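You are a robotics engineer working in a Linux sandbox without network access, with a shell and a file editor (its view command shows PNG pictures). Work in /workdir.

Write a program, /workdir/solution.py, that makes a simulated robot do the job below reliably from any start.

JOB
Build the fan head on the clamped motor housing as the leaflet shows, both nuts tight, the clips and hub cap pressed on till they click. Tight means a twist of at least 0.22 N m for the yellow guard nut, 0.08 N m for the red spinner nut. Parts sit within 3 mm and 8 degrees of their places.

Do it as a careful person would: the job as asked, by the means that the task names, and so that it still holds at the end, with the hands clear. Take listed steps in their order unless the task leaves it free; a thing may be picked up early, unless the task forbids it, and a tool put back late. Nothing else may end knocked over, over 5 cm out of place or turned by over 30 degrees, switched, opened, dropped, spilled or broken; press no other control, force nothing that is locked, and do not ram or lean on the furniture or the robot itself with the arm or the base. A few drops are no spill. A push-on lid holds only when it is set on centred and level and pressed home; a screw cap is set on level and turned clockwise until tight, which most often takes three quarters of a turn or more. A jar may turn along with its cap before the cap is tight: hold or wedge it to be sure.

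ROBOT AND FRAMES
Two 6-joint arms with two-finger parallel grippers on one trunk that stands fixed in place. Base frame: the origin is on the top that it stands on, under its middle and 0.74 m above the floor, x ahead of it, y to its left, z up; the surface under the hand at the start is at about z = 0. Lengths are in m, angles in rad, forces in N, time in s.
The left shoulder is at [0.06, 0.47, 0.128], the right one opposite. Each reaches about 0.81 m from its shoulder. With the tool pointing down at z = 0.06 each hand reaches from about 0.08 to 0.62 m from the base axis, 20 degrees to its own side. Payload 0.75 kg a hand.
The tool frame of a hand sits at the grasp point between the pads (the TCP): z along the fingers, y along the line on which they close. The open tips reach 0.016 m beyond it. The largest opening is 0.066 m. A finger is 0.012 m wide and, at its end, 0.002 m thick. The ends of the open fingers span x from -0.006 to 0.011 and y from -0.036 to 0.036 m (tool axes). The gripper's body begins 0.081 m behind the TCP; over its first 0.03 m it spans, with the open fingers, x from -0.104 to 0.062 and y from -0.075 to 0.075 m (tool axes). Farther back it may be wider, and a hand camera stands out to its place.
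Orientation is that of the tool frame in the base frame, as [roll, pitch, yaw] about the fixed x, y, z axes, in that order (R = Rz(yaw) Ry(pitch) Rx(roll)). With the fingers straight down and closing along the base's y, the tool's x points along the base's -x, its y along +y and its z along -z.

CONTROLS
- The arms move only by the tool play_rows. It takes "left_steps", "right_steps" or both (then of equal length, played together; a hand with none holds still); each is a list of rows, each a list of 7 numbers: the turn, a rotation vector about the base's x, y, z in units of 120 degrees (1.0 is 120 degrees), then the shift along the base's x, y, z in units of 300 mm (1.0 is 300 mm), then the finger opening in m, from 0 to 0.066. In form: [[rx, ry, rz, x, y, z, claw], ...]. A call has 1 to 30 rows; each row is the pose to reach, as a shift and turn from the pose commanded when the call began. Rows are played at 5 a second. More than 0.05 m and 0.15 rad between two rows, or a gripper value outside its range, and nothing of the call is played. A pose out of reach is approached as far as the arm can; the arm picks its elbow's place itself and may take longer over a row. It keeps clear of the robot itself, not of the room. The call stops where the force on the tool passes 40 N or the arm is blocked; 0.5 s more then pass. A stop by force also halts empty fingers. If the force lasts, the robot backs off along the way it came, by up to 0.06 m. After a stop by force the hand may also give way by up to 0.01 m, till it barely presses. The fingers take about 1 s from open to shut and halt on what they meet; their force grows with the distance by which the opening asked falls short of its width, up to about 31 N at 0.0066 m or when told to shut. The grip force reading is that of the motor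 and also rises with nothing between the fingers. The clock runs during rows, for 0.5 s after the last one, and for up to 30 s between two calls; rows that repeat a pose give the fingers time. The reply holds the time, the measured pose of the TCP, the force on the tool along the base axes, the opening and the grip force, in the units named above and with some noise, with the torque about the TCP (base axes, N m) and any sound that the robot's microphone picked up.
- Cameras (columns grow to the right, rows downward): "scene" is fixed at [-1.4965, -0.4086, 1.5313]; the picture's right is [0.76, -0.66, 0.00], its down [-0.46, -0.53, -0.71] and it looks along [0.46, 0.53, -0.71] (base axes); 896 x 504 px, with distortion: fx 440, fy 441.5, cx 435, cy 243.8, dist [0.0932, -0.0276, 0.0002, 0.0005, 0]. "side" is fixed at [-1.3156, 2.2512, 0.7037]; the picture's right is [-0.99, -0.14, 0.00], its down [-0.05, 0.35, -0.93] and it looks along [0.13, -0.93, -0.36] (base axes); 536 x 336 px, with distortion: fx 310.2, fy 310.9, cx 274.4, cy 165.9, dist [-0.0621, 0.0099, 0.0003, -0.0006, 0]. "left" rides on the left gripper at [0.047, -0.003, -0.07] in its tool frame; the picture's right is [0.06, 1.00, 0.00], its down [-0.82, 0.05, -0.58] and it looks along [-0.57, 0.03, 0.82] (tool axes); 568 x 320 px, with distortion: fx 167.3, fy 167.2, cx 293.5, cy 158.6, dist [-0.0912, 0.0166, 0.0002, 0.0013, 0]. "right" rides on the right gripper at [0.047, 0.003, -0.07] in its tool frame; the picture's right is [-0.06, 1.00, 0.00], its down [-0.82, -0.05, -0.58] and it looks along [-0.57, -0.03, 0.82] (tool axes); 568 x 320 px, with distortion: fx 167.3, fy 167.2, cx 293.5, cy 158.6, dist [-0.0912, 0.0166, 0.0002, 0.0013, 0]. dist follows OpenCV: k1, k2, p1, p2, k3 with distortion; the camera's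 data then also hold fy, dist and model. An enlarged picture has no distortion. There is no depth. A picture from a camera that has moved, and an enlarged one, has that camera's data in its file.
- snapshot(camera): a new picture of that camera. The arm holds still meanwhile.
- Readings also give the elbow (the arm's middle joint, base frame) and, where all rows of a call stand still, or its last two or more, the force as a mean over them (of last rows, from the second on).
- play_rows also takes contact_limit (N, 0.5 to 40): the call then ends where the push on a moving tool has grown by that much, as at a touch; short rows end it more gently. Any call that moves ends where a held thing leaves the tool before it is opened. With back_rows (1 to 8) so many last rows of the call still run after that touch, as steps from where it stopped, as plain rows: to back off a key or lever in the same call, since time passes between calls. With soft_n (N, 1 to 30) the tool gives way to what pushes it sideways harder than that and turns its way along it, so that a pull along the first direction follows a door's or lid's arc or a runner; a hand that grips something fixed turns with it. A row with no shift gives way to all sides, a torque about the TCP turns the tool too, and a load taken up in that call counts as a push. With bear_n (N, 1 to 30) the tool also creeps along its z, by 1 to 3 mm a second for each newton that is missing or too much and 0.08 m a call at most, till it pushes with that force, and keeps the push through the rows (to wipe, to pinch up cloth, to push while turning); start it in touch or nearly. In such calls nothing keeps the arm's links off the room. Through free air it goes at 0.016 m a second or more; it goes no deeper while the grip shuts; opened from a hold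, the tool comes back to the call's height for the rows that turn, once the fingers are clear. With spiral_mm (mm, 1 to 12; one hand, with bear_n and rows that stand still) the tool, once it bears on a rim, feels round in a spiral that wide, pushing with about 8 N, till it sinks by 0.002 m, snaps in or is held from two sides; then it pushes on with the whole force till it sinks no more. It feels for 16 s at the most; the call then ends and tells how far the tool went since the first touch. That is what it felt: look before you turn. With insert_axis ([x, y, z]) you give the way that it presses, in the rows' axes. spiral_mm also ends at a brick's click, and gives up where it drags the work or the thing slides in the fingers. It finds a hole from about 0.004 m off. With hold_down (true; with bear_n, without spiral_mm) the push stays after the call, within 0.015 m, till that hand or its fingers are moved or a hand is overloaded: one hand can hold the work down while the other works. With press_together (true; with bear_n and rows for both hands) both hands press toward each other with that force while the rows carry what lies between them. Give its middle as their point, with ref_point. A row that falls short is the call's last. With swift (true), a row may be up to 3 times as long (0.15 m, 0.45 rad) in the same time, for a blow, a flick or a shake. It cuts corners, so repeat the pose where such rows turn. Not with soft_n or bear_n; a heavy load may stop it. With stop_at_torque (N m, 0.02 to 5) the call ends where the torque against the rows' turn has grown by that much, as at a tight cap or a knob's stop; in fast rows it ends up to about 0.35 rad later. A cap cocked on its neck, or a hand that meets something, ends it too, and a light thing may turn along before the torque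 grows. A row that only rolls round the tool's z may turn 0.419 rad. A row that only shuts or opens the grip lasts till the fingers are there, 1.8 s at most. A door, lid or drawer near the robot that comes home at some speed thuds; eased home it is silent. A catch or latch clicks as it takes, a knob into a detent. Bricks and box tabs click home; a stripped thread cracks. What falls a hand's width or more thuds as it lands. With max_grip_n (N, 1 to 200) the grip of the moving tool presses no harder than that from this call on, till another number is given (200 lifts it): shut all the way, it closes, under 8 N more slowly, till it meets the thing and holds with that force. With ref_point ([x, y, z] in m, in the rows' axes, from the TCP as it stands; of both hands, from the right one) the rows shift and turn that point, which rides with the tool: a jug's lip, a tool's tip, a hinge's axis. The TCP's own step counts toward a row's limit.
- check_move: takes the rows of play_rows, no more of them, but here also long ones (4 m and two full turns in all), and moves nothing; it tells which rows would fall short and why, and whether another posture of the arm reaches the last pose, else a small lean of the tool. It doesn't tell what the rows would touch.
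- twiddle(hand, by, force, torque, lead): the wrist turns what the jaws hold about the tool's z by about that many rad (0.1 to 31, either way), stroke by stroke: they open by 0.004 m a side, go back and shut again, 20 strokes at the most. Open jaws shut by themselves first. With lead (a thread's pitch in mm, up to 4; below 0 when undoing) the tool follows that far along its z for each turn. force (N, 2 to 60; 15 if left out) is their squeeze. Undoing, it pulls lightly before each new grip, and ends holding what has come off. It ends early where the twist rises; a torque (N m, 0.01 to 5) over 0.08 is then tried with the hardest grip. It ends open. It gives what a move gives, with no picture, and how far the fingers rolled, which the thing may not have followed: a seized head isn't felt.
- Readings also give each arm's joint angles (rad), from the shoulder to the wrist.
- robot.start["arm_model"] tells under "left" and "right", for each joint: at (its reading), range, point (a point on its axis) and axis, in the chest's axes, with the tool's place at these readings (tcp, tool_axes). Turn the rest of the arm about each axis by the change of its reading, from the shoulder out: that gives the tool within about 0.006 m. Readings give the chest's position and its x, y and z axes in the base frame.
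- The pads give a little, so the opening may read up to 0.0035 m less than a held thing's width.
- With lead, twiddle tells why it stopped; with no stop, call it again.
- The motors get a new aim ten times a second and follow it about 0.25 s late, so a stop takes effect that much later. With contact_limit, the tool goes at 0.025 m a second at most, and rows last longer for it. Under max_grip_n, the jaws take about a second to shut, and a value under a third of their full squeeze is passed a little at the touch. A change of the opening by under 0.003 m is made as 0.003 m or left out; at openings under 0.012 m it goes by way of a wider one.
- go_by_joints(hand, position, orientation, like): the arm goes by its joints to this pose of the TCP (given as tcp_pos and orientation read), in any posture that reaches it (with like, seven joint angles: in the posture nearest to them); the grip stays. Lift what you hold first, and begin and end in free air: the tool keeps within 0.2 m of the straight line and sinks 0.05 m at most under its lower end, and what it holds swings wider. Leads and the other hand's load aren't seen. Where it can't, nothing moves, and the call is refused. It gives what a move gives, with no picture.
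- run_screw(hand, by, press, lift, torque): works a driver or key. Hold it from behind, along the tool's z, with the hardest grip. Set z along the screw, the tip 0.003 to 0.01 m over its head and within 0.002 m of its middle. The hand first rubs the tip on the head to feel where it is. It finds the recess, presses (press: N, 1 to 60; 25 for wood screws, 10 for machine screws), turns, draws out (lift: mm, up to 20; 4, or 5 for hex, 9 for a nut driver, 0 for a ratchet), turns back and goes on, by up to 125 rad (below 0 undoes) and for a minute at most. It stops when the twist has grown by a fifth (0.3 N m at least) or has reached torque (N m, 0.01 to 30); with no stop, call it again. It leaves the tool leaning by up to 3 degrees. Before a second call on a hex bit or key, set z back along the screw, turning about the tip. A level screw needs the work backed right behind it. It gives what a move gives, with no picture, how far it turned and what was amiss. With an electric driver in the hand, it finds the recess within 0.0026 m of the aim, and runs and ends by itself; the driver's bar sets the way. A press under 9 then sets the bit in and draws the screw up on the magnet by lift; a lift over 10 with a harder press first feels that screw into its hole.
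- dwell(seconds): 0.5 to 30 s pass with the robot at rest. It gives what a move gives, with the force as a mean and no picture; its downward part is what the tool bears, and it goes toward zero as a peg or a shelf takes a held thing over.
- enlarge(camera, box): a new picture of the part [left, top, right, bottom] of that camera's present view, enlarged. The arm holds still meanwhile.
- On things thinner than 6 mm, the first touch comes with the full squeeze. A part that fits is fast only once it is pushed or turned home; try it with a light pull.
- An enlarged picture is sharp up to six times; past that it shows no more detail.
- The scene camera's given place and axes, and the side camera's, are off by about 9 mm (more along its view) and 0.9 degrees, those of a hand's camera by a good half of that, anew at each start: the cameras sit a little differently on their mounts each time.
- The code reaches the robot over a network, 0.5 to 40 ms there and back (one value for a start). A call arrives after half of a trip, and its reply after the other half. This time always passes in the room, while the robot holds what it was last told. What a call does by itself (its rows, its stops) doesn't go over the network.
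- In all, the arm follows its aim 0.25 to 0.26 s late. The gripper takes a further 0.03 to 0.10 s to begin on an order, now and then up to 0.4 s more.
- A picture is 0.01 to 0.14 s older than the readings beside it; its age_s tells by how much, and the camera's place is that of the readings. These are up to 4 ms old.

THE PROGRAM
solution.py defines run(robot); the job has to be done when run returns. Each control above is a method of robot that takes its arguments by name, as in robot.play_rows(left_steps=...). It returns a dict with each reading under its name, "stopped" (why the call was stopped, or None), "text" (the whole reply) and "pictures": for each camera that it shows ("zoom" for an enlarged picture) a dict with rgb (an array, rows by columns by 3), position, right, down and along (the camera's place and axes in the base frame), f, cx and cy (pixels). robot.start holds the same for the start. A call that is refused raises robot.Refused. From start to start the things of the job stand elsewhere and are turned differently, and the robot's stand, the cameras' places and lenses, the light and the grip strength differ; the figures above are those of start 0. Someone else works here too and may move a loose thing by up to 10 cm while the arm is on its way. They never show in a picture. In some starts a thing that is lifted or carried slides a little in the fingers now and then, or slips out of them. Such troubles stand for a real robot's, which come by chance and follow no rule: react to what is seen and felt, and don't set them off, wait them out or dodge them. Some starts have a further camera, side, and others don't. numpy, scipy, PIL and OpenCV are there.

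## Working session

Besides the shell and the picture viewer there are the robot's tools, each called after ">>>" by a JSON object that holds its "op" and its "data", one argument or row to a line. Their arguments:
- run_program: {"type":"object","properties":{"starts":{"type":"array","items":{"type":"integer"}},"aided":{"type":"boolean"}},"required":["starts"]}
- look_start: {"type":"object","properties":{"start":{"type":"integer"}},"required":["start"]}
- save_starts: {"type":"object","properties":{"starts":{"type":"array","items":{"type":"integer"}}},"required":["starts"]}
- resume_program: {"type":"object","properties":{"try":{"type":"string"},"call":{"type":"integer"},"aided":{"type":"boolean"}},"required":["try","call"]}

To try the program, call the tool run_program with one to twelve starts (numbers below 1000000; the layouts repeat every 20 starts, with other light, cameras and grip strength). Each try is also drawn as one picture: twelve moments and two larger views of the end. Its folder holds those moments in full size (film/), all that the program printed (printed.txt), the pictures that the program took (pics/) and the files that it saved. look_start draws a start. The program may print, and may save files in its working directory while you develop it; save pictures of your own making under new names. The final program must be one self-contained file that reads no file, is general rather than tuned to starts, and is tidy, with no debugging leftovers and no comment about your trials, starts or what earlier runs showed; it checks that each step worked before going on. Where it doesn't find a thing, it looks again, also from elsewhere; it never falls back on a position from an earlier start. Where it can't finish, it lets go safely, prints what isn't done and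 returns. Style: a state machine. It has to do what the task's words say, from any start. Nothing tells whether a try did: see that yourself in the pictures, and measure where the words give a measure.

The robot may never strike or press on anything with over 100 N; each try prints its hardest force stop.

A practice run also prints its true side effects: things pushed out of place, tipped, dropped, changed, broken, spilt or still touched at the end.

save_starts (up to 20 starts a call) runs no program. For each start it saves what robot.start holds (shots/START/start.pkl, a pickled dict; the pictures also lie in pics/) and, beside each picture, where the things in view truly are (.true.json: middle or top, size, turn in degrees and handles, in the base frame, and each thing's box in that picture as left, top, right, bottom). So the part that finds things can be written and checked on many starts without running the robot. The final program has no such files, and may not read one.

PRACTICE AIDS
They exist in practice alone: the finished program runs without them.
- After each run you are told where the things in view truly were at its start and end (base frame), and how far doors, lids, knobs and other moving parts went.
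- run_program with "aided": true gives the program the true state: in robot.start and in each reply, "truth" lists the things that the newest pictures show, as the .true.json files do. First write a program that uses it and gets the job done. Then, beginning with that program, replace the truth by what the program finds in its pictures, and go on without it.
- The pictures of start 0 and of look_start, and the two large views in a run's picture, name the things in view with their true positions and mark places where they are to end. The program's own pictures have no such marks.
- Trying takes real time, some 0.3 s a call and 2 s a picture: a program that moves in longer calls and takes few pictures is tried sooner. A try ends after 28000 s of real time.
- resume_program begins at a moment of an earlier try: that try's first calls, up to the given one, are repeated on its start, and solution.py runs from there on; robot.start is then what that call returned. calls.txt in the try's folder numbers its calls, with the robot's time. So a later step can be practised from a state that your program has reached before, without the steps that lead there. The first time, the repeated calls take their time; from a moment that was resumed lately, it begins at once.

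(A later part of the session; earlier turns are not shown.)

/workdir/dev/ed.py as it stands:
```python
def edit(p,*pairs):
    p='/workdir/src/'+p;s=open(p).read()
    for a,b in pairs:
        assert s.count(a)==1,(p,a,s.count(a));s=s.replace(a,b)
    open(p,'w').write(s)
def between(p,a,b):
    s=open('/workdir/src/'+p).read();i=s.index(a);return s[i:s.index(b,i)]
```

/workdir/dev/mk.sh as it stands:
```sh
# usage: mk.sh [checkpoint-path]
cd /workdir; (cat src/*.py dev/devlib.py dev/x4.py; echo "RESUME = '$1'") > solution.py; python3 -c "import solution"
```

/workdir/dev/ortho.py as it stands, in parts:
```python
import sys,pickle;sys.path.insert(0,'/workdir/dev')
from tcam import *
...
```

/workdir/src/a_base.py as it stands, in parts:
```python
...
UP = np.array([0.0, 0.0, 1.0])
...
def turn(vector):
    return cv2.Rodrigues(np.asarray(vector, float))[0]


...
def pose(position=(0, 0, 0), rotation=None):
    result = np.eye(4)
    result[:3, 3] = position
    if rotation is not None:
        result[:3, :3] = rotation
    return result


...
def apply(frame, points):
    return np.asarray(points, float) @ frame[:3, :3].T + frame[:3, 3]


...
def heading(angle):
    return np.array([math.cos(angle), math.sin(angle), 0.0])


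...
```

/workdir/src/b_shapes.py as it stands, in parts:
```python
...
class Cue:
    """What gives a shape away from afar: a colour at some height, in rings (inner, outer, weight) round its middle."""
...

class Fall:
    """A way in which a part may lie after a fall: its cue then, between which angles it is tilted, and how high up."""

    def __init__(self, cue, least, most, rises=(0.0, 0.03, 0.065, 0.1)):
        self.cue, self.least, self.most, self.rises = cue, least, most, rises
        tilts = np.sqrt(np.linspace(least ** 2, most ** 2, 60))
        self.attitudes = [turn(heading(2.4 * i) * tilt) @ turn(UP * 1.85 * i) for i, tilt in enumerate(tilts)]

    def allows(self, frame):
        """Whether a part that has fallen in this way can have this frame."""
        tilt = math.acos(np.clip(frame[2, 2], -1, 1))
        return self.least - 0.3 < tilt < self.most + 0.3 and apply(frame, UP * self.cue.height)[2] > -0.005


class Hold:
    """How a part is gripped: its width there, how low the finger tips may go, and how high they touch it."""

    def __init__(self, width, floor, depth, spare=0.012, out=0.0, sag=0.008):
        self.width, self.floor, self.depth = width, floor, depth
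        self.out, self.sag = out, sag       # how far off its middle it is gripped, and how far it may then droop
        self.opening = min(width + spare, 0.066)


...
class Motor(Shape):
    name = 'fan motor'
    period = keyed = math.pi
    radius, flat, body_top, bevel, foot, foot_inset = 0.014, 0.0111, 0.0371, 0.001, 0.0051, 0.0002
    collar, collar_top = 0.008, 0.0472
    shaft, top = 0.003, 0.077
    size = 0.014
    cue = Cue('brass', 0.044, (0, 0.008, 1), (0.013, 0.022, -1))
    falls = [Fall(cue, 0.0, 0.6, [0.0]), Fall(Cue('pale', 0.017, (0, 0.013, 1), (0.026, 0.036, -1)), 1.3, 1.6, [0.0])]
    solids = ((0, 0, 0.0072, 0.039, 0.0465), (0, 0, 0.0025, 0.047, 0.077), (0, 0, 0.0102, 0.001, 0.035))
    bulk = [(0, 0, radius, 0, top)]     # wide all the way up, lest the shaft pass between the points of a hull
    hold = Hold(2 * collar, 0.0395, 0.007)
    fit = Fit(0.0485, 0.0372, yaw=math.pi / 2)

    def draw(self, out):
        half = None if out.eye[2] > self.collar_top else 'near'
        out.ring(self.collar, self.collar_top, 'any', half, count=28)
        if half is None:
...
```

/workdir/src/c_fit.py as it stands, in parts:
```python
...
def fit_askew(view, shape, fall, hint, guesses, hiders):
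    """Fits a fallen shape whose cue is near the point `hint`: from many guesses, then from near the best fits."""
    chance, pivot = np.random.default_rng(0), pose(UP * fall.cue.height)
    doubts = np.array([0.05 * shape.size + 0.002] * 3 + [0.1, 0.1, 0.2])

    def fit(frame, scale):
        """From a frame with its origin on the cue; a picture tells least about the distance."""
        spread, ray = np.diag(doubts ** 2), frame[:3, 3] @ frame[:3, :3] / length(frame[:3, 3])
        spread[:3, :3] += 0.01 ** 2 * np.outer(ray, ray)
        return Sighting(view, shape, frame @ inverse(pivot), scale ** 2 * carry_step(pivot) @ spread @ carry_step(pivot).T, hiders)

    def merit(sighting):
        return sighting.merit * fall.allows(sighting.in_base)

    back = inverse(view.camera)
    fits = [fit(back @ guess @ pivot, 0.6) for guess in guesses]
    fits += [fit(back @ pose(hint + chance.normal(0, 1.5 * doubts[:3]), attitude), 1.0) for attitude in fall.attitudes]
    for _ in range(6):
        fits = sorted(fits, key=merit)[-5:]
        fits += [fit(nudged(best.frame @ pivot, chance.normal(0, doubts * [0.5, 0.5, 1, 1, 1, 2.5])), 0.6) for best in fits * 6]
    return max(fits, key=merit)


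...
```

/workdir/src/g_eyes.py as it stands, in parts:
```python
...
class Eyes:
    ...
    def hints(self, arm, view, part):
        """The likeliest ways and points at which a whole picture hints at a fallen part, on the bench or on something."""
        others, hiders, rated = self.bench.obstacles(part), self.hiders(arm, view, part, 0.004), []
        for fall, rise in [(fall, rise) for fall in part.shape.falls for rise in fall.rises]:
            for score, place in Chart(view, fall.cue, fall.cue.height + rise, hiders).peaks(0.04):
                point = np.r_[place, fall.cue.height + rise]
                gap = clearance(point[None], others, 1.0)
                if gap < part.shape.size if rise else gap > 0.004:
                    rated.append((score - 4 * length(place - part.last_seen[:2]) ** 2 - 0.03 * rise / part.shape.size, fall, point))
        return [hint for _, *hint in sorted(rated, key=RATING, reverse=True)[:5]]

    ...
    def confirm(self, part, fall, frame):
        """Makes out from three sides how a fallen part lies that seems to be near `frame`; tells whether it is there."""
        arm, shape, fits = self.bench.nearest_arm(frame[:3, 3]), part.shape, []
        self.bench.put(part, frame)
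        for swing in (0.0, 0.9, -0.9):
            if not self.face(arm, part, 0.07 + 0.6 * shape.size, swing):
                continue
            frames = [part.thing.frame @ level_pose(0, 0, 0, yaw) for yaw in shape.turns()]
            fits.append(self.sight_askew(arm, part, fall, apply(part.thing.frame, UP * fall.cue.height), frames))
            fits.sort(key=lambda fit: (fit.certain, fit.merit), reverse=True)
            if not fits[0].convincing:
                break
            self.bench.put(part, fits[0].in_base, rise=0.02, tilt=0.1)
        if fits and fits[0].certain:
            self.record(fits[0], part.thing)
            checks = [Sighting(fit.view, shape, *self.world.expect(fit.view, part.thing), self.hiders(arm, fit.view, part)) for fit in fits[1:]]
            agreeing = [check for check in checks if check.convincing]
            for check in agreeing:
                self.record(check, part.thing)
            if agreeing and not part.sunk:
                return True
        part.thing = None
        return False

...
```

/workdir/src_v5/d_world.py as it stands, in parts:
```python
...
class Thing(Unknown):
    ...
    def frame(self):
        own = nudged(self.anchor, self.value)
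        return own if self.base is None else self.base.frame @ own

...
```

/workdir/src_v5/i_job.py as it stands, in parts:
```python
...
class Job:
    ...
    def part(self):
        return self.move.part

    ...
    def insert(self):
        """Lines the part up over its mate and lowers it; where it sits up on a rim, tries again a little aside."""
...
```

View /tmp/g.jpg

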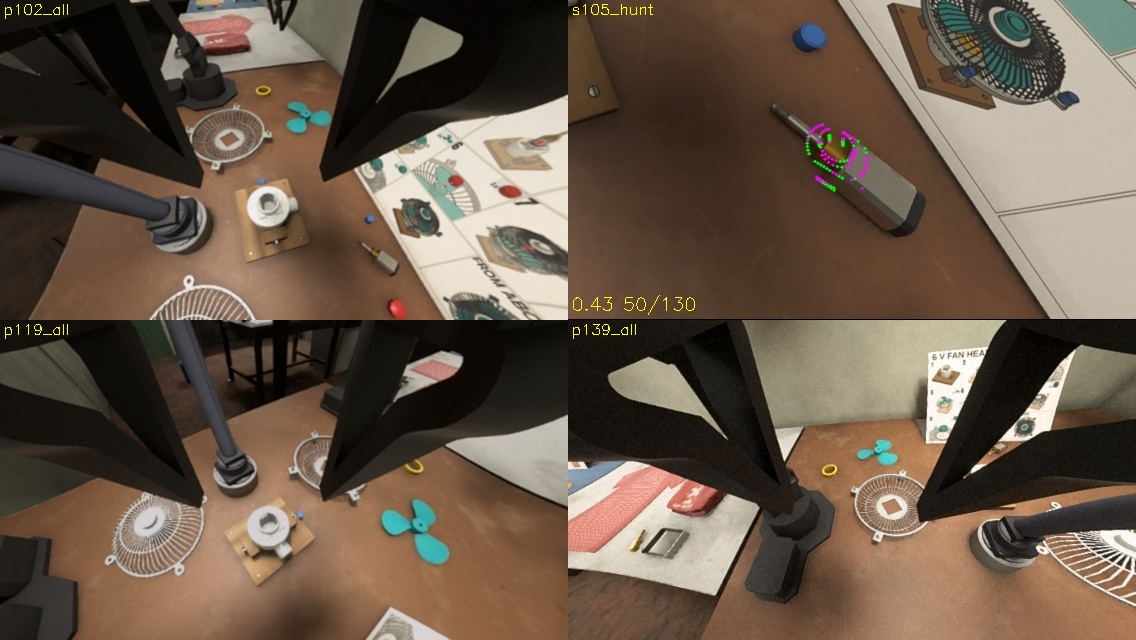

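```bash
cd /workdir && python3 - <<'E'
import sys; sys.path.insert(0,'/workdir/dev')
from ed import *
edit('b_shapes.py',
(between('b_shapes.py','class Fall:','class Hold:'),
'''class Fall:
    """A way in which a part may lie after a fall: its cue then, which is `along` its axis, between which angles it is
    tilted, and how high above the bench it may have come to rest."""

    def __init__(self, cue, least, most, rises=(0.0, 0.03, 0.065, 0.1), along=None):
        self.cue, self.least, self.most, self.rises = cue, least, most, rises
        self.pivot = UP * (along or cue.height)
        tilts = np.sqrt(np.linspace(least ** 2, most ** 2, 60))
        self.attitudes = [turn(heading(2.4 * i) * tilt) @ turn(UP * 1.85 * i) for i, tilt in enumerate(tilts)]

    def allows(self, frame):
        """Whether a part that has fallen in this way can have this frame."""
        return self.least - 0.3 < math.acos(np.clip(frame[2, 2], -1, 1)) < self.most + 0.3 and apply(frame, self.pivot)[2] > -0.005


'''),
('''    falls = [Fall(cue, 0.0, 0.6, [0.0]), Fall(Cue('pale', 0.017, (0, 0.013, 1), (0.026, 0.036, -1)), 1.3, 1.6, [0.0])]
''','''    falls = [Fall(cue, 0.0, 0.6, [0.0]), Fall(Cue('pale', 0.017, (0, 0.013, 1), (0.026, 0.036, -1)), 1.3, 1.6, [0.0]),
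             Fall(Cue('brass', 0.013, *cue.rings), 1.3, 1.6, [0.0], along=0.042)]
'''))
edit('c_fit.py',("pose(UP * fall.cue.height)","pose(fall.pivot)"))
edit('g_eyes.py',("apply(part.thing.frame, UP * fall.cue.height)","apply(part.thing.frame, fall.pivot)"),("reverse=True)[:5]]","reverse=True)[:6]]"))
E
sh dev/mkd.sh "[[M]]" False 2
```

```text
(no output)
```

>>> {"op": "run_program", "data": {
  "starts": [152,153,156,157,158,159]
}}

```text
start 152: the program ran to its end; ended at 1142 s after 534 calls; force stops 0; side effects: none; picture: runs/056_start152/film.png
truly, at the start (base frame, m): fan motor middle [0.454, -0.064, 0.039], turned 60.0 degrees; grey rear guard middle [0.209, 0.134, 0.022], turned 171.0 degrees; teal rotor middle [0.519, 0.248, 0.01], turned 62.0 degrees; white front guard middle [0.178, -0.19, 0.026], turned -99.0 degrees; yellow guard nut middle [0.317, 0.325, 0.007], turned 152.0 degrees; red spinner nut middle [0.484, 0.097, 0.008], turned 134.0 degrees; teal hub cap middle [0.434, -0.24, 0.007], turned -138.0 degrees; blue guard clip middle [0.382, -0.305, 0.007], turned 130.0 degrees; blue guard clip middle [0.21, -0.406, 0.007], turned 113.0 degrees; blue guard clip middle [0.367, -0.23, 0.007], turned 87.0 degrees; blue guard clip middle [0.431, 0.07, 0.007], turned -72.0 degrees; leaflet middle [0.634, -0.14, 0.133], turned -90.0 degrees
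truly, at the end (base frame, m): grey rear guard middle [0.31, -0.021, 0.092], turned -179.0 degrees; teal rotor middle [0.315, -0.025, 0.106], turned -11.0 degrees; white front guard middle [0.311, -0.02, 0.127], turned 1.0 degrees; yellow guard nut middle [0.31, -0.02, 0.081], turned 101.0 degrees; red spinner nut middle [0.31, -0.019, 0.124], turned 28.0 degrees; teal hub cap middle [0.311, -0.02, 0.148], turned -96.0 degrees; blue guard clip middle [0.386, -0.095, 0.112], turned -124.0 degrees; blue guard clip middle [0.235, -0.097, 0.112], turned 105.0 degrees; leaflet middle [0.634, -0.14, 0.133], turned -90.0 degrees
carry: the right arm was stopped on its way
carry: the right arm was stopped on its way
approach: the teal hub cap is not where it was
The fan head is built.

start 153: the program ran to its end; ended at 774 s after 181 calls; force stops 0; side effects: none; picture: runs/056_start153/film.png
truly, at the start (base frame, m): fan motor middle [0.304, -0.118, 0.039], turned -56.0 degrees; grey rear guard middle [0.109, 0.214, 0.022], turned -65.0 degrees; teal rotor middle [0.349, 0.25, 0.01], turned 87.0 degrees; white front guard middle [0.006, -0.2, 0.026], turned -131.0 degrees; yellow guard nut middle [0.251, 0.41, 0.007], turned -136.0 degrees; red spinner nut middle [0.321, -0.169, 0.008], turned 176.0 degrees; teal hub cap middle [0.235, -0.299, 0.007], turned 8.0 degrees; blue guard clip middle [0.353, -0.085, 0.007], turned 151.0 degrees; blue guard clip middle [0.309, -0.273, 0.007], turned -129.0 degrees; blue guard clip middle [0.311, -0.319, 0.007], turned 171.0 degrees; leaflet middle [0.484, -0.14, 0.133], turned -90.0 degrees
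truly, at the end (base frame, m): fan motor middle [0.231, -0.096, 0.011], turned -90.0 degrees; grey rear guard middle [0.109, 0.214, 0.022], turned -65.0 degrees; teal rotor middle [0.349, 0.25, 0.01], turned 87.0 degrees; white front guard middle [0.006, -0.2, 0.026], turned -131.0 degrees; yellow guard nut middle [0.251, 0.41, 0.007], turned -136.0 degrees; red spinner nut middle [0.321, -0.169, 0.008], turned 176.0 degrees; teal hub cap middle [0.235, -0.299, 0.007], turned 8.0 degrees; blue guard clip middle [0.353, -0.085, 0.007], turned 151.0 degrees; blue guard clip middle [0.309, -0.273, 0.007], turned -129.0 degrees; blue guard clip middle [0.164, 0.058, 0.007], turned 60.0 degrees; blue guard clip middle [0.311, -0.319, 0.007], turned 171.0 degrees; leaflet middle [0.484, -0.14, 0.133], turned -90.0 degrees
lift: the fan motor is not in the fingers
carry: the right arm was stopped on its way
choose: no hand can take the fan motor to its seat
choose: no hand can take the fan motor to its seat
Not mounted: fan motor, grey rear guard, yellow guard nut, teal rotor, red spinner nut, white front guard, blue guard clip, blue guard clip, blue guard clip, blue guard clip, teal hub cap

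start 156: the program ran to its end; ended at 1446 s after 637 calls; force stops 0; side effects: none; picture: runs/056_start156/film.png
truly, at the start (base frame, m): fan motor middle [0.364, 0.306, 0.039], turned -113.0 degrees; grey rear guard middle [0.203, 0.284, 0.022], turned -77.0 degrees; teal rotor middle [0.448, 0.178, 0.01], turned -70.0 degrees; white front guard middle [0.232, -0.223, 0.026], turned 17.0 degrees; yellow guard nut middle [0.477, 0.382, 0.007], turned 138.0 degrees; red spinner nut middle [0.418, -0.018, 0.008], turned 141.0 degrees; teal hub cap middle [0.434, -0.318, 0.007], turned 43.0 degrees; blue guard clip middle [0.276, 0.084, 0.007], turned 78.0 degrees; blue guard clip middle [0.38, -0.178, 0.007], turned -15.0 degrees; blue guard clip middle [0.352, -0.015, 0.007], turned -147.0 degrees; blue guard clip middle [0.233, -0.409, 0.007], turned -91.0 degrees; leaflet middle [0.584, -0.14, 0.133], turned -90.0 degrees
truly, at the end (base frame, m): fan motor middle [0.26, -0.021, 0.087], turned 86.0 degrees; grey rear guard middle [0.259, -0.019, 0.092], turned 0.0 degrees; teal rotor middle [0.253, -0.024, 0.106], turned -111.0 degrees; white front guard middle [0.259, -0.02, 0.127], turned 0.0 degrees; yellow guard nut middle [0.26, -0.02, 0.081], turned 89.0 degrees; teal hub cap middle [0.259, -0.02, 0.148], turned 12.0 degrees; blue guard clip middle [0.184, 0.057, 0.112], turned 156.0 degrees; blue guard clip middle [0.183, -0.095, 0.112], turned 67.0 degrees; blue guard clip middle [0.336, 0.056, 0.112], turned 71.0 degrees; blue guard clip middle [0.334, -0.096, 0.112], turned -113.0 degrees; leaflet middle [0.584, -0.14, 0.133], turned -90.0 degrees
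carry: the left arm was stopped on its way
choose: no hand can take the fan motor to its seat
approach: the blue guard clip is not where it was
approach: the grey rear guard is not where it was
verify: the blue guard clip is not home
The fan head is built.

start 157: the program ran to its end; ended at 1434 s after 646 calls; force stops 0; side effects: none; picture: runs/056_start157/film.png
truly, at the start (base frame, m): fan motor middle [0.394, -0.029, 0.039], turned -106.0 degrees; grey rear guard middle [0.203, 0.115, 0.022], turned -156.0 degrees; teal rotor middle [0.508, 0.133, 0.01], turned 172.0 degrees; white front guard middle [0.055, -0.208, 0.026], turned -88.0 degrees; yellow guard nut middle [0.334, 0.302, 0.007], turned -2.0 degrees; red spinner nut middle [0.372, -0.206, 0.008], turned -132.0 degrees; teal hub cap middle [0.207, -0.488, 0.007], turned -36.0 degrees; blue guard clip middle [0.253, -0.161, 0.007], turned 133.0 degrees; blue guard clip middle [0.389, -0.098, 0.007], turned 3.0 degrees; blue guard clip middle [0.343, -0.395, 0.007], turned 148.0 degrees; blue guard clip middle [0.193, -0.339, 0.007], turned 84.0 degrees; leaflet middle [0.534, -0.19, 0.133], turned -90.0 degrees
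truly, at the end (base frame, m): fan motor middle [0.21, -0.07, 0.087], turned 86.0 degrees; grey rear guard middle [0.209, -0.071, 0.092], turned -91.0 degrees; teal rotor middle [0.212, -0.063, 0.106], turned 113.0 degrees; white front guard middle [0.21, -0.07, 0.127], turned -91.0 degrees; yellow guard nut middle [0.21, -0.07, 0.081], turned 74.0 degrees; red spinner nut middle [0.21, -0.07, 0.124], turned -151.0 degrees; teal hub cap middle [0.21, -0.07, 0.148], turned 37.0 degrees; blue guard clip middle [0.286, 0.004, 0.112], turned -93.0 degrees; blue guard clip middle [0.284, -0.147, 0.112], turned 111.0 degrees; blue guard clip middle [0.133, -0.145, 0.112], turned 150.0 degrees; blue guard clip middle [0.135, 0.006, 0.112], turned -172.0 degrees; leaflet middle [0.534, -0.19, 0.133], turned -90.0 degrees
carry: the right arm was stopped on its way
choose: no hand can take the fan motor to its seat
choose: no hand can take the fan motor to its seat
approach: the teal rotor is not where it was
verify: the blue guard clip is not home
approach: the blue guard clip is not where it was
verify: the blue guard clip is not home
The fan head is built.

start 158: the program ran to its end; ended at 1421 s after 589 calls; force stops 0; side effects: none; picture: runs/056_start158/film.png
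truly, at the start (base frame, m): fan motor middle [0.414, 0.39, 0.039], turned 44.0 degrees; grey rear guard middle [0.288, 0.213, 0.022], turned -97.0 degrees; teal rotor middle [0.517, 0.263, 0.01], turned -84.0 degrees; white front guard middle [0.166, -0.23, 0.026], turned 13.0 degrees; yellow guard nut middle [0.277, 0.421, 0.007], turned -39.0 degrees; red spinner nut middle [0.403, -0.145, 0.008], turned 63.0 degrees; teal hub cap middle [0.332, -0.286, 0.007], turned -61.0 degrees; blue guard clip middle [0.441, 0.096, 0.007], turned 147.0 degrees; blue guard clip middle [0.427, -0.267, 0.007], turned -120.0 degrees; blue guard clip middle [0.385, -0.024, 0.007], turned 102.0 degrees; blue guard clip middle [0.473, -0.217, 0.007], turned 154.0 degrees; leaflet middle [0.62, -0.101, 0.133], turned -89.0 degrees
truly, at the end (base frame, m): fan motor middle [0.31, 0.031, 0.087], turned 86.0 degrees; grey rear guard middle [0.31, 0.029, 0.092], turned -91.0 degrees; teal rotor middle [0.303, 0.027, 0.106], turned -114.0 degrees; white front guard middle [0.309, 0.029, 0.127], turned 179.0 degrees; yellow guard nut middle [0.31, 0.03, 0.081], turned -147.0 degrees; red spinner nut middle [0.31, 0.031, 0.124], turned -107.0 degrees; teal hub cap middle [0.309, 0.029, 0.148], turned -31.0 degrees; blue guard clip middle [0.235, 0.106, 0.112], turned 154.0 degrees; blue guard clip middle [0.384, -0.047, 0.112], turned -18.0 degrees; blue guard clip middle [0.233, -0.045, 0.112], turned 108.0 degrees
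carry: the left arm was stopped on its way
The fan head is built.

start 159: the program ran to its end; ended at 1279 s after 594 calls; force stops 0; side effects: none; picture: runs/056_start159/film.png
truly, at the start (base frame, m): fan motor middle [0.495, -0.229, 0.039], turned -172.0 degrees; grey rear guard middle [0.171, 0.189, 0.022], turned 126.0 degrees; teal rotor middle [0.464, 0.28, 0.01], turned -47.0 degrees; white front guard middle [0.175, -0.151, 0.026], turned -78.0 degrees; yellow guard nut middle [0.366, 0.475, 0.007], turned 47.0 degrees; red spinner nut middle [0.472, -0.074, 0.008], turned 118.0 degrees; teal hub cap middle [0.382, -0.245, 0.007], turned 50.0 degrees; blue guard clip middle [0.421, 0.107, 0.007], turned -16.0 degrees; blue guard clip middle [0.373, -0.072, 0.007], turned 31.0 degrees; blue guard clip middle [0.498, -0.295, 0.007], turned -66.0 degrees; blue guard clip middle [0.491, 0.083, 0.007], turned -44.0 degrees; leaflet middle [0.634, -0.09, 0.133], turned -90.0 degrees
truly, at the end (base frame, m): fan motor middle [0.31, 0.03, 0.087], turned 86.0 degrees; grey rear guard middle [0.31, 0.029, 0.092], turned 91.0 degrees; teal rotor middle [0.305, 0.025, 0.106], turned -99.0 degrees; white front guard middle [0.311, 0.029, 0.127], turned 1.0 degrees; yellow guard nut middle [0.31, 0.03, 0.081], turned -16.0 degrees; red spinner nut middle [0.31, 0.03, 0.124], turned -133.0 degrees; teal hub cap middle [0.311, 0.029, 0.148], turned 79.0 degrees; blue guard clip middle [0.385, 0.106, 0.112], turned -9.0 degrees; blue guard clip middle [0.387, -0.046, 0.112], turned 116.0 degrees; blue guard clip middle [0.236, -0.047, 0.112], turned -107.0 degrees; blue guard clip middle [0.234, 0.104, 0.112], turned -91.0 degrees
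carry: the right arm was stopped on its way
verify: the blue guard clip is not home
The fan head is built.
```

```bash
cd /workdir && rm -rf src_v5 && cp -r src src_v5; for s in 153 156 157; do echo == $s; awk '/DROP/{f=1} f' runs/056_start$s/log.txt | grep -E "DROP|near|TROUBLE|MOVE|HOME" | cut -c1-140 | awk '/HOME/{exit} 1' | tail -16; done
```

```text
== 153
[157 600] DROP fan motor at 62 mm row 9 17
[157 600] TROUBLE carry the right arm was stopped on its way
[162 607] near fan motor [163.  -21.5 111.1] 0.49 57/134 mid [162.1 -29.5 111.9] z [ -1.1  -2.  100. ] 12s
[167 638] near fan motor [235.2 -96.3  -3.6] 0.75 101/134 mid [233.1 -98.1   9.3] z [-100.     1.1    0.5] 13s
[169 654] near fan motor [229.6 -98.1   9.3] 0.74 135/183 mid [233.4 -97.4   8.7] z [-100.     0.9   -0.9] 14s
[171 673] near fan motor [229.6 -98.1   9.3] 0.71 112/183 mid [ 238.8 -102.1   -2.3] z [-99.5  -1.7 -10.3] 15s
[171 673] TROUBLE choose no hand can take the fan motor to its seat
[176 714] near fan motor [ 253.7 -100.1   12.6] 0.76 102/135 mid [234.2 -97.8   7.7] z [-100.     1.3   -1. ] 14s
[178 731] near fan motor [255.7 -98.1   8. ] 0.75 138/183 mid [232.8 -97.9   9.5] z [-100.     1.     0.8] 14s
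[180 750] near fan motor [255.7 -98.1   8. ] 0.71 115/184 mid [232.  -97.1  10.4] z [-99.9   3.7   1.2] 14s
[180 750] TROUBLE choose no hand can take the fan motor to its seat
== 156
[85 116] near fan motor [260.9 -20.8 111.1] 0.74 53/72 mid [259.2 -23.7  93.2] z [-16.9 -22.7  95.9] 13s
[87 132] near fan motor [258.3 -24.9  98.5] 0.57 41/72 mid [264.9 -33.4  95.4] z [  3.8 -19.9  97.9] 13s
[89 150] near fan motor [258.3 -24.9  98.5] 0.59 44/74 mid [248.3 -22.9 124.6] z [-29.9 -15.5  94.2] 16s
[95 196] near fan motor [296.2  63.1  14. ] 0.90 109/121 mid [275.9  59.8  12.5] z [-98.5 -17.4   0.5] 20s
[97 219] near fan motor [297.1  63.5  12.4] 0.76 128/169 mid [278.7  62.3   7.6] z [-98.  -19.   -6.5] 21s
[99 244] near fan motor [297.1  63.5  12.4] 0.81 154/190 mid [275.5  60.   13. ] z [-98.2 -18.8  -0. ] 20s
[99 244] TROUBLE choose no hand can take the fan motor to its seat
[105 307] near fan motor [296.1  65.2  19.3] 0.89 108/121 mid [276.1  59.5  12.5] z [-98.6 -16.5   0.2] 18s
[107 329] near fan motor [297.3  63.   12.5] 0.76 129/169 mid [276.6  61.2  10.8] z [-98.  -19.6  -3.3] 19s
[109 352] near fan motor [297.3  63.   12.5] 0.81 154/190 mid [275.2  59.9  13.6] z [-98.3 -18.4   1. ] 19s
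[109 352] MOVE fan motor left effort 14.5 from [313.6  66.5  12.7] to [391.1 283.1] lean -1.20 
[133 455] near fan motor [386.6 297.5  24.7] 0.79 150/190 mid [381.8 316.5  10.8] z [-30.5  95.2  -2.5] 15s
[135 473] near fan motor [388.3 296.   11.3] 0.72 121/169 mid [381.3 318.1  12.6] z [-29.5  95.5  -1.2] 15s
[137 493] near fan motor [388.3 296.   11.3] 0.81 150/186 mid [381.1 318.1  13.3] z [-30.5  95.2   0.5] 15s
[137 493] MOVE fan motor left effort 13.7 from [392.9 281.4  12.9] to [380. 360.] lean 0.82 
[155 542] MOVE fan motor left effort 2.4 from [380.1 360.1   0. ] to seat lean -0.15 
== 157
[105 122] TROUBLE carry the right arm was stopped on its way
[110 130] near fan motor [214.1 -70.9 111.1] 0.66 45/72 mid [212.8 -73.2  91.1] z [-19.9 -24.2  95. ] 13s
[112 145] near fan motor [211.7 -74.6  96.3] 0.47 62/133 mid [212.2 -95.1 136.4] z [-3.8 39.3 91.9] 17s
[114 166] near fan motor [211.7 -74.6  96.3] 0.58 42/72 mid [210.2 -71.5  92.8] z [-27.6  -9.7  95.6] 14s
[123 251] near fan motor [467.3  77.6   7.6] 0.86 156/182 mid [467.4  95.2   9.7] z [ 5.7 99.8 -0.4] 19s
[125 274] near fan motor [466.2  73.7   9.8] 0.80 147/183 mid [467.4  95.7  10.1] z [ 5.7 99.8 -0.3] 19s
[127 297] near fan motor [466.2  73.7   9.8] 0.77 141/183 mid [466.7  96.1  10.9] z [ 5.7 99.8 -0. ] 19s
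[127 297] TROUBLE choose no hand can take the fan motor to its seat
[132 347] near fan motor [465.4  74.5  13.2] 0.86 157/182 mid [467.2  95.2  10. ] z [ 5.7 99.8 -0.5] 18s
[134 369] near fan motor [466.   73.7  10.1] 0.82 147/183 mid [467.3  95.9  10.3] z [ 5.7 99.8  0.1] 17s
[136 391] near fan motor [466.   73.7  10.1] 0.79 145/183 mid [466.7  96.1  11.4] z [ 5.8 99.8  0.2] 18s
[136 391] TROUBLE choose no hand can take the fan motor to its seat
[141 436] near fan motor [465.5  74.5  13.1] 0.87 158/182 mid [467.1  95.2   9.5] z [ 5.7 99.8 -0.4] 15s
[143 454] near fan motor [465.8  73.7   9.6] 0.80 147/183 mid [467.3  95.2   9.4] z [ 6.  99.8 -1.2] 15s
[145 474] near fan motor [465.8  73.7   9.6] 0.78 143/183 mid [466.5  95.8  10.4] z [ 5.4 99.9 -0.7] 16s
[145 474] MOVE fan motor left effort 12.7 from [464.7  57.4  10.4] to seat lean 0.62 
```

```bash
cd /workdir && sh dev/mk.sh
```

```text
(no output)
```

>>> {"op": "run_program", "data": {
  "starts": [160,161,162,163,164,165,166,167,168,169,170,171]
}}

```text
start 160: the program ran to its end; ended at 917 s after 531 calls; force stops 0; side effects: none; picture: runs/057_start160/film.png
truly, at the start (base frame, m): fan motor middle [0.172, 0.04, 0.039], turned -120.0 degrees; grey rear guard middle [0.197, 0.201, 0.022], turned -83.0 degrees; teal rotor middle [0.411, 0.19, 0.01], turned -17.0 degrees; white front guard middle [0.16, -0.195, 0.026], turned -71.0 degrees; yellow guard nut middle [0.415, 0.37, 0.007], turned -16.0 degrees; red spinner nut middle [0.337, -0.046, 0.008], turned 29.0 degrees; teal hub cap middle [0.432, -0.279, 0.007], turned 96.0 degrees; blue guard clip middle [0.391, -0.005, 0.007], turned -27.0 degrees; blue guard clip middle [0.453, -0.337, 0.007], turned -107.0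 degrees; blue guard clip middle [0.349, -0.168, 0.007], turned -59.0 degrees; blue guard clip middle [0.432, -0.156, 0.007], turned -179.0 degrees; leaflet middle [0.584, -0.14, 0.133], turned -90.0 degrees
truly, at the end (base frame, m): fan motor middle [0.26, -0.019, 0.087], turned -94.0 degrees; grey rear guard middle [0.26, -0.021, 0.092], turned 1.0 degrees; teal rotor middle [0.258, -0.027, 0.106], turned -66.0 degrees; white front guard middle [0.26, -0.02, 0.127], turned -89.0 degrees; yellow guard nut middle [0.26, -0.02, 0.081], turned -83.0 degrees; teal hub cap middle [0.26, -0.02, 0.148], turned 70.0 degrees; blue guard clip middle [0.186, -0.097, 0.112], turned -63.0 degrees; blue guard clip middle [0.337, -0.095, 0.112], turned -24.0 degrees; leaflet middle [0.584, -0.14, 0.133], turned -90.0 degrees
approach: the teal rotor is not where it was
The fan head is built.

start 161: the program ran to its end; ended at 1040 s after 559 calls; force stops 0; side effects: none; picture: runs/057_start161/film.png
truly, at the start (base frame, m): fan motor middle [0.221, -0.032, 0.039], turned 127.0 degrees; grey rear guard middle [0.24, 0.143, 0.022], turned -76.0 degrees; teal rotor middle [0.569, 0.231, 0.01], turned -126.0 degrees; white front guard middle [0.359, -0.245, 0.026], turned -91.0 degrees; yellow guard nut middle [0.181, 0.32, 0.007], turned -59.0 degrees; red spinner nut middle [0.401, -0.033, 0.008], turned -134.0 degrees; teal hub cap middle [0.205, -0.397, 0.007], turned -150.0 degrees; blue guard clip middle [0.216, -0.16, 0.007], turned 131.0 degrees; blue guard clip middle [0.453, -0.113, 0.007], turned 19.0 degrees; blue guard clip middle [0.495, -0.226, 0.007], turned -46.0 degrees; blue guard clip middle [0.336, -0.436, 0.007],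 turned -74.0 degrees; leaflet middle [0.634, -0.14, 0.133], turned -90.0 degrees
truly, at the end (base frame, m): fan motor middle [0.31, -0.021, 0.087], turned 86.0 degrees; grey rear guard middle [0.309, -0.02, 0.092], turned -90.0 degrees; teal rotor middle [0.303, -0.02, 0.106], turned -144.0 degrees; white front guard middle [0.309, -0.019, 0.127], turned -90.0 degrees; red spinner nut middle [0.31, -0.021, 0.124], turned -34.0 degrees; teal hub cap middle [0.309, -0.019, 0.148], turned 16.0 degrees; blue guard clip middle [0.385, 0.056, 0.112], turned 162.0 degrees; blue guard clip middle [0.234, 0.055, 0.112], turned 26.0 degrees; blue guard clip middle [0.385, -0.096, 0.112], turned -2.0 degrees; leaflet middle [0.634, -0.14, 0.133], turned -90.0 degrees
carry: the right arm was stopped on its way
verify: the blue guard clip is not home
The fan head is built.

start 162: the program ran to its end; ended at 1059 s after 577 calls; force stops 1, the hardest at 40 N; side effects: none; picture: runs/057_start162/film.png
truly, at the start (base frame, m): fan motor middle [0.288, 0.03, 0.039], turned -92.0 degrees; grey rear guard middle [0.325, 0.212, 0.022], turned -80.0 degrees; teal rotor middle [0.568, 0.205, 0.01], turned -68.0 degrees; white front guard middle [0.24, -0.183, 0.026], turned -105.0 degrees; yellow guard nut middle [0.383, 0.406, 0.007], turned 177.0 degrees; red spinner nut middle [0.475, 0.024, 0.008], turned 63.0 degrees; teal hub cap middle [0.249, -0.384, 0.007], turned 146.0 degrees; blue guard clip middle [0.27, 0.071, 0.007], turned 153.0 degrees; blue guard clip middle [0.375, -0.337, 0.007], turned -163.0 degrees; blue guard clip middle [0.441, -0.107, 0.007], turned 149.0 degrees; blue guard clip middle [0.37, -0.442, 0.007],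 turned 129.0 degrees; leaflet middle [0.631, -0.196, 0.133], turned -88.0 degrees
truly, at the end (base frame, m): fan motor middle [0.36, -0.021, 0.087], turned -94.0 degrees; grey rear guard middle [0.361, -0.021, 0.092], turned -90.0 degrees; teal rotor middle [0.353, -0.024, 0.106], turned -116.0 degrees; white front guard middle [0.361, -0.022, 0.127], turned -90.0 degrees; yellow guard nut middle [0.36, -0.02, 0.081], turned 98.0 degrees; red spinner nut middle [0.36, -0.021, 0.124], turned -3.0 degrees; teal hub cap middle [0.361, -0.022, 0.148], turned 41.0 degrees; blue guard clip middle [0.436, 0.055, 0.112], turned 157.0 degrees; blue guard clip middle [0.285, 0.055, 0.112], turned -45.0 degrees; blue guard clip middle [0.436, -0.096, 0.112], turned -64.0 degrees; leaflet middle [0.631, -0.196, 0.133], turned -88.0 degrees
verify: the blue guard clip is not home
The fan head is built.

start 163: the program ran to its end; ended at 1103 s after 578 calls; force stops 0; side effects: none; picture: runs/057_start163/film.png
truly, at the start (base frame, m): fan motor middle [0.353, 0.388, 0.039], turned 150.0 degrees; grey rear guard middle [0.198, 0.183, 0.022], turned -85.0 degrees; teal rotor middle [0.416, 0.208, 0.01], turned -64.0 degrees; white front guard middle [0.213, -0.157, 0.026], turned 158.0 degrees; yellow guard nut middle [0.507, 0.358, 0.007], turned 177.0 degrees; teal hub cap middle [0.424, -0.381, 0.007], turned 108.0 degrees; blue guard clip middle [0.41, -0.084, 0.007], turned 87.0 degrees; blue guard clip middle [0.392, -0.161, 0.007], turned 151.0 degrees; blue guard clip middle [0.218, 0.048, 0.007], turned -102.0 degrees; blue guard clip middle [0.456, -0.129, 0.007], turned -9.0 degrees; leaflet middle [0.634, -0.09, 0.133],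 turned -90.0 degrees
truly, at the end (base frame, m): fan motor middle [0.31, 0.03, 0.087], turned 86.0 degrees; grey rear guard middle [0.309, 0.03, 0.092], turned -90.0 degrees; teal rotor middle [0.304, 0.027, 0.106], turned -109.0 degrees; white front guard middle [0.309, 0.029, 0.127], turned 90.0 degrees; yellow guard nut middle [0.31, 0.03, 0.081], turned 129.0 degrees; teal hub cap middle [0.309, 0.029, 0.148], turned 153.0 degrees; blue guard clip middle [0.233, -0.046, 0.112], turned 115.0 degrees; blue guard clip middle [0.385, -0.046, 0.112], turned 69.0 degrees
verify: the grey rear guard is not where it was left
The fan head is built.

start 164: the program ran to its end; ended at 982 s after 527 calls; force stops 0; side effects: none; picture: runs/057_start164/film.png
truly, at the start (base frame, m): fan motor middle [0.462, -0.025, 0.039], turned 42.0 degrees; grey rear guard middle [0.214, 0.227, 0.022], turned -33.0 degrees; teal rotor middle [0.541, 0.232, 0.01], turned 170.0 degrees; white front guard middle [0.218, -0.223, 0.026], turned -162.0 degrees; yellow guard nut middle [0.436, 0.392, 0.007], turned -71.0 degrees; red spinner nut middle [0.448, -0.292, 0.008], turned 6.0 degrees; teal hub cap middle [0.489, -0.399, 0.007], turned 29.0 degrees; blue guard clip middle [0.189, 0.045, 0.007], turned 2.0 degrees; blue guard clip middle [0.298, -0.055, 0.007], turned 24.0 degrees; blue guard clip middle [0.416, 0.08, 0.007], turned -32.0 degrees; blue guard clip middle [0.36, -0.385, 0.007], turned -150.0 degrees; leaflet middle [0.634, -0.09, 0.133], turned -90.0 degrees
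truly, at the end (base frame, m): fan motor middle [0.31, 0.031, 0.087], turned 86.0 degrees; grey rear guard middle [0.31, 0.03, 0.092], turned -89.0 degrees; teal rotor middle [0.315, 0.037, 0.106], turned 94.0 degrees; white front guard middle [0.309, 0.029, 0.127], turned 91.0 degrees; yellow guard nut middle [0.31, 0.03, 0.081], turned -156.0 degrees; teal hub cap middle [0.309, 0.029, 0.148], turned 74.0 degrees; blue guard clip middle [0.386, -0.045, 0.112], turned 67.0 degrees; blue guard clip middle [0.385, 0.106, 0.112], turned 157.0 degrees; blue guard clip middle [0.234, 0.105, 0.112], turned 33.0 degrees; blue guard clip middle [0.235, -0.046, 0.112], turned -113.0 degrees
The fan head is built.

start 165: the program ran to its end; ended at 936 s after 515 calls; force stops 0; side effects: none; picture: runs/057_start165/film.png
truly, at the start (base frame, m): fan motor middle [0.38, 0.286, 0.039], turned -108.0 degrees; grey rear guard middle [0.206, 0.245, 0.022], turned -71.0 degrees; teal rotor middle [0.536, 0.348, 0.01], turned -6.0 degrees; white front guard middle [0.329, -0.136, 0.026], turned -79.0 degrees; yellow guard nut middle [0.401, 0.183, 0.007], turned -46.0 degrees; red spinner nut middle [0.381, 0.023, 0.008], turned -96.0 degrees; teal hub cap middle [0.419, -0.382, 0.007], turned 97.0 degrees; blue guard clip middle [0.341, 0.041, 0.007], turned 23.0 degrees; blue guard clip middle [0.403, -0.322, 0.007], turned -4.0 degrees; leaflet middle [0.58, -0.06, 0.133], turned -89.0 degrees
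truly, at the end (base frame, m): fan motor middle [0.26, 0.03, 0.087], turned -94.0 degrees; grey rear guard middle [0.259, 0.03, 0.092], turned 0.0 degrees; teal rotor middle [0.257, 0.024, 0.106], turned -71.0 degrees; white front guard middle [0.259, 0.03, 0.127], turned -90.0 degrees; yellow guard nut middle [0.26, 0.03, 0.081], turned -81.0 degrees; red spinner nut middle [0.26, 0.03, 0.124], turned -58.0 degrees; teal hub cap middle [0.259, 0.03, 0.148], turned 156.0 degrees; blue guard clip middle [0.336, 0.106, 0.112], turned 155.0 degrees; blue guard clip middle [0.184, 0.107, 0.112], turned -24.0 degrees; blue guard clip middle [0.183, -0.045, 0.112], turned -35.0 degrees
The fan head is built.

start 166: the program ran to its end; ended at 1069 s after 586 calls; force stops 1, the hardest at 40 N; side effects: none; picture: runs/057_start166/film.png
truly, at the start (base frame, m): fan motor middle [0.388, 0.262, 0.039], turned 109.0 degrees; grey rear guard middle [0.178, 0.159, 0.022], turned 0.0 degrees; teal rotor middle [0.522, 0.259, 0.01], turned -150.0 degrees; white front guard middle [0.253, -0.174, 0.026], turned 68.0 degrees; yellow guard nut middle [0.49, 0.404, 0.007], turned -171.0 degrees; red spinner nut middle [0.458, -0.158, 0.008], turned -112.0 degrees; teal hub cap middle [0.248, -0.396, 0.007], turned -152.0 degrees; blue guard clip middle [0.435, -0.005, 0.007], turned 117.0 degrees; blue guard clip middle [0.474, 0.064, 0.007], turned -28.0 degrees; blue guard clip middle [0.389, 0.012, 0.007], turned -105.0 degrees; leaflet middle [0.636, -0.089, 0.133], turned -90.0 degrees
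truly, at the end (base frame, m): fan motor middle [0.31, 0.03, 0.087], turned 86.0 degrees; grey rear guard middle [0.31, 0.03, 0.092], turned 0.0 degrees; teal rotor middle [0.307, 0.038, 0.106], turned 151.0 degrees; white front guard middle [0.309, 0.03, 0.127], turned 90.0 degrees; yellow guard nut middle [0.31, 0.03, 0.081], turned 141.0 degrees; red spinner nut middle [0.31, 0.03, 0.124], turned -101.0 degrees; teal hub cap middle [0.309, 0.03, 0.148], turned 120.0 degrees; blue guard clip middle [0.235, 0.106, 0.112], turned 113.0 degrees; blue guard clip middle [0.386, 0.105, 0.112], turned -89.0 degrees; blue guard clip middle [0.234, -0.045, 0.112], turned -71.0 degrees; blue guard clip middle [0.385, -0.046, 0.112], turned 157.0 degrees
verify: the blue guard clip is not home
verify: the blue guard clip is not home
The fan head is built.

start 167: the program ran to its end; ended at 940 s after 513 calls; force stops 1, the hardest at 40 N; side effects: none; picture: runs/057_start167/film.png
truly, at the start (base frame, m): fan motor middle [0.29, 0.359, 0.039], turned -180.0 degrees; grey rear guard middle [0.209, 0.167, 0.022], turned -54.0 degrees; teal rotor middle [0.457, 0.248, 0.01], turned -96.0 degrees; white front guard middle [0.132, -0.203, 0.026], turned 4.0 degrees; yellow guard nut middle [0.445, 0.392, 0.007], turned -98.0 degrees; red spinner nut middle [0.493, -0.095, 0.008], turned 39.0 degrees; teal hub cap middle [0.296, -0.428, 0.007], turned -153.0 degrees; blue guard clip middle [0.487, -0.275, 0.007], turned -97.0 degrees; blue guard clip middle [0.418, -0.332, 0.007], turned 162.0 degrees; blue guard clip middle [0.479, 0.014, 0.007], turned 24.0 degrees; blue guard clip middle [0.372, -0.184, 0.007], turned -31.0 degrees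; leaflet middle [0.634, -0.14, 0.133], turned -90.0 degrees
truly, at the end (base frame, m): fan motor middle [0.31, -0.02, 0.087], turned -94.0 degrees; grey rear guard middle [0.31, -0.02, 0.092], turned -90.0 degrees; teal rotor middle [0.303, -0.023, 0.106], turned -126.0 degrees; white front guard middle [0.31, -0.021, 0.127], turned 90.0 degrees; yellow guard nut middle [0.31, -0.02, 0.081], turned -146.0 degrees; teal hub cap middle [0.31, -0.021, 0.148], turned -109.0 degrees; blue guard clip middle [0.385, -0.095, 0.112], turned -53.0 degrees; blue guard clip middle [0.234, 0.056, 0.112], turned 115.0 degrees; blue guard clip middle [0.385, 0.056, 0.112], turned -88.0 degrees; leaflet middle [0.634, -0.14, 0.133], turned -90.0 degrees
verify: the blue guard clip is not home
The fan head is built.

start 168: the program ran to its end; ended at 999 s after 559 calls; force stops 0; side effects: none; picture: runs/057_start168/film.png
truly, at the start (base frame, m): fan motor middle [0.481, 0.32, 0.039], turned 31.0 degrees; grey rear guard middle [0.191, 0.078, 0.022], turned 159.0 degrees; teal rotor middle [0.554, 0.215, 0.01], turned 92.0 degrees; white front guard middle [0.282, -0.198, 0.026], turned -120.0 degrees; yellow guard nut middle [0.318, 0.33, 0.007], turned -160.0 degrees; red spinner nut middle [0.442, -0.374, 0.008], turned 125.0 degrees; teal hub cap middle [0.302, -0.368, 0.007], turned 86.0 degrees; blue guard clip middle [0.479, -0.415, 0.007], turned 85.0 degrees; blue guard clip middle [0.488, 0.016, 0.007], turned -146.0 degrees; blue guard clip middle [0.511, -0.263, 0.007], turned 44.0 degrees; leaflet middle [0.679, -0.174, 0.133], turned -92.0 degrees
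truly, at the end (base frame, m): fan motor middle [0.36, -0.021, 0.087], turned -92.0 degrees; grey rear guard middle [0.36, -0.02, 0.092], turned -178.0 degrees; teal rotor middle [0.367, -0.02, 0.106], turned 46.0 degrees; white front guard middle [0.359, -0.02, 0.127], turned -88.0 degrees; yellow guard nut middle [0.36, -0.02, 0.081], turned 103.0 degrees; red spinner nut middle [0.36, -0.021, 0.124], turned 166.0 degrees; teal hub cap middle [0.359, -0.02, 0.148], turned 45.0 degrees; blue guard clip middle [0.433, 0.059, 0.112], turned 156.0 degrees; blue guard clip middle [0.287, -0.099, 0.112], turned 25.0 degrees; blue guard clip middle [0.439, -0.093, 0.112], turned 24.0 degrees; leaflet middle [0.679, -0.174, 0.133], turned -92.0 degrees
carry: the right arm was stopped on its way
verify: the blue guard clip is not home
The fan head is built.

start 169: the program ran to its end; ended at 1040 s after 566 calls; force stops 0; side effects: none; picture: runs/057_start169/film.png
truly, at the start (base frame, m): fan motor middle [0.344, 0.05, 0.039], turned 173.0 degrees; grey rear guard middle [0.048, 0.168, 0.022], turned -179.0 degrees; teal rotor middle [0.473, 0.181, 0.01], turned -10.0 degrees; white front guard middle [0.159, -0.273, 0.026], turned -86.0 degrees; yellow guard nut middle [0.369, 0.422, 0.007], turned 76.0 degrees; red spinner nut middle [0.385, -0.054, 0.008], turned -4.0 degrees; teal hub cap middle [0.379, -0.373, 0.007], turned 162.0 degrees; blue guard clip middle [0.347, -0.1, 0.007], turned 98.0 degrees; blue guard clip middle [0.323, -0.136, 0.007], turned -11.0 degrees; blue guard clip middle [0.287, -0.137, 0.007], turned -120.0 degrees; blue guard clip middle [0.44, -0.272, 0.007], turned 82.0 degrees; leaflet middle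 [0.584, -0.14, 0.133], turned -90.0 degrees
truly, at the end (base frame, m): fan motor middle [0.26, -0.02, 0.087], turned 86.0 degrees; grey rear guard middle [0.259, -0.02, 0.092], turned -179.0 degrees; teal rotor middle [0.262, -0.027, 0.106], turned -36.0 degrees; white front guard middle [0.26, -0.021, 0.127], turned 1.0 degrees; yellow guard nut middle [0.26, -0.02, 0.081], turned -1.0 degrees; teal hub cap middle [0.26, -0.021, 0.148], turned -153.0 degrees; blue guard clip middle [0.183, 0.055, 0.112], turned -111.0 degrees; blue guard clip middle [0.185, -0.096, 0.112], turned 6.0 degrees; blue guard clip middle [0.334, 0.057, 0.112], turned 43.0 degrees; blue guard clip middle [0.336, -0.095, 0.112], turned 117.0 degrees; leaflet middle [0.584, -0.14, 0.133], turned -90.0 degrees
verify: the blue guard clip is not home
verify: the blue guard clip is not home
The fan head is built.

start 170: the program ran to its end; ended at 875 s after 469 calls; force stops 0; side effects: none; picture: runs/057_start170/film.png
truly, at the start (base frame, m): fan motor middle [0.49, -0.003, 0.039], turned 136.0 degrees; grey rear guard middle [0.244, 0.22, 0.022], turned -79.0 degrees; teal rotor middle [0.561, 0.224, 0.01], turned -83.0 degrees; white front guard middle [0.325, -0.198, 0.026], turned -79.0 degrees; yellow guard nut middle [0.516, 0.405, 0.007], turned 178.0 degrees; red spinner nut middle [0.438, 0.168, 0.008], turned 23.0 degrees; teal hub cap middle [0.483, -0.331, 0.007], turned 8.0 degrees; blue guard clip middle [0.44, -0.422, 0.007], turned -66.0 degrees; blue guard clip middle [0.474, -0.182, 0.007], turned -64.0 degrees; blue guard clip middle [0.414, 0.083, 0.007], turned -3.0 degrees; leaflet middle [0.634, -0.09, 0.133], turned -90.0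 degrees
truly, at the end (base frame, m): fan motor middle [0.31, 0.03, 0.087], turned 86.0 degrees; grey rear guard middle [0.309, 0.031, 0.092], turned -90.0 degrees; teal rotor middle [0.302, 0.03, 0.106], turned -137.0 degrees; white front guard middle [0.309, 0.03, 0.127], turned -90.0 degrees; yellow guard nut middle [0.31, 0.03, 0.081], turned 127.0 degrees; red spinner nut middle [0.31, 0.03, 0.124], turned -85.0 degrees; teal hub cap middle [0.309, 0.03, 0.148], turned 51.0 degrees; blue guard clip middle [0.385, 0.106, 0.112], turned -76.0 degrees; blue guard clip middle [0.385, -0.045, 0.112], turned 71.0 degrees; blue guard clip middle [0.234, 0.107, 0.112], turned -4.0 degrees
The fan head is built.

start 171: the program ran to its end; ended at 1020 s after 576 calls; force stops 0; side effects: none; picture: runs/057_start171/film.png
truly, at the start (base frame, m): fan motor middle [0.53, -0.084, 0.039], turned 143.0 degrees; grey rear guard middle [0.279, 0.212, 0.022], turned -10.0 degrees; teal rotor middle [0.584, 0.24, 0.01], turned 63.0 degrees; white front guard middle [0.365, -0.201, 0.026], turned 3.0 degrees; yellow guard nut middle [0.541, 0.427, 0.007], turned 150.0 degrees; red spinner nut middle [0.547, -0.003, 0.008], turned 67.0 degrees; teal hub cap middle [0.531, -0.404, 0.007], turned -147.0 degrees; blue guard clip middle [0.515, 0.089, 0.007], turned -123.0 degrees; blue guard clip middle [0.459, -0.33, 0.007], turned 117.0 degrees; blue guard clip middle [0.464, 0.031, 0.007], turned -170.0 degrees; blue guard clip middle [0.283, -0.333, 0.007], turned 106.0 degrees; leaflet middle [0.685, -0.085, 0.133], turned -90.0 degrees
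truly, at the end (base frame, m): fan motor middle [0.36, -0.02, 0.087], turned 86.0 degrees; grey rear guard middle [0.36, -0.021, 0.092], turned 0.0 degrees; teal rotor middle [0.367, -0.022, 0.106], turned 24.0 degrees; white front guard middle [0.36, -0.021, 0.127], turned 0.0 degrees; yellow guard nut middle [0.36, -0.02, 0.081], turned 41.0 degrees; red spinner nut middle [0.36, -0.02, 0.124], turned 19.0 degrees; teal hub cap middle [0.36, -0.021, 0.148], turned -101.0 degrees; blue guard clip middle [0.435, 0.056, 0.112], turned -160.0 degrees; blue guard clip middle [0.436, -0.096, 0.112], turned -109.0 degrees; blue guard clip middle [0.284, 0.055, 0.112], turned 176.0 degrees
verify: the blue guard clip is not home
verify: the blue guard clip is not home
The fan head is built.
```

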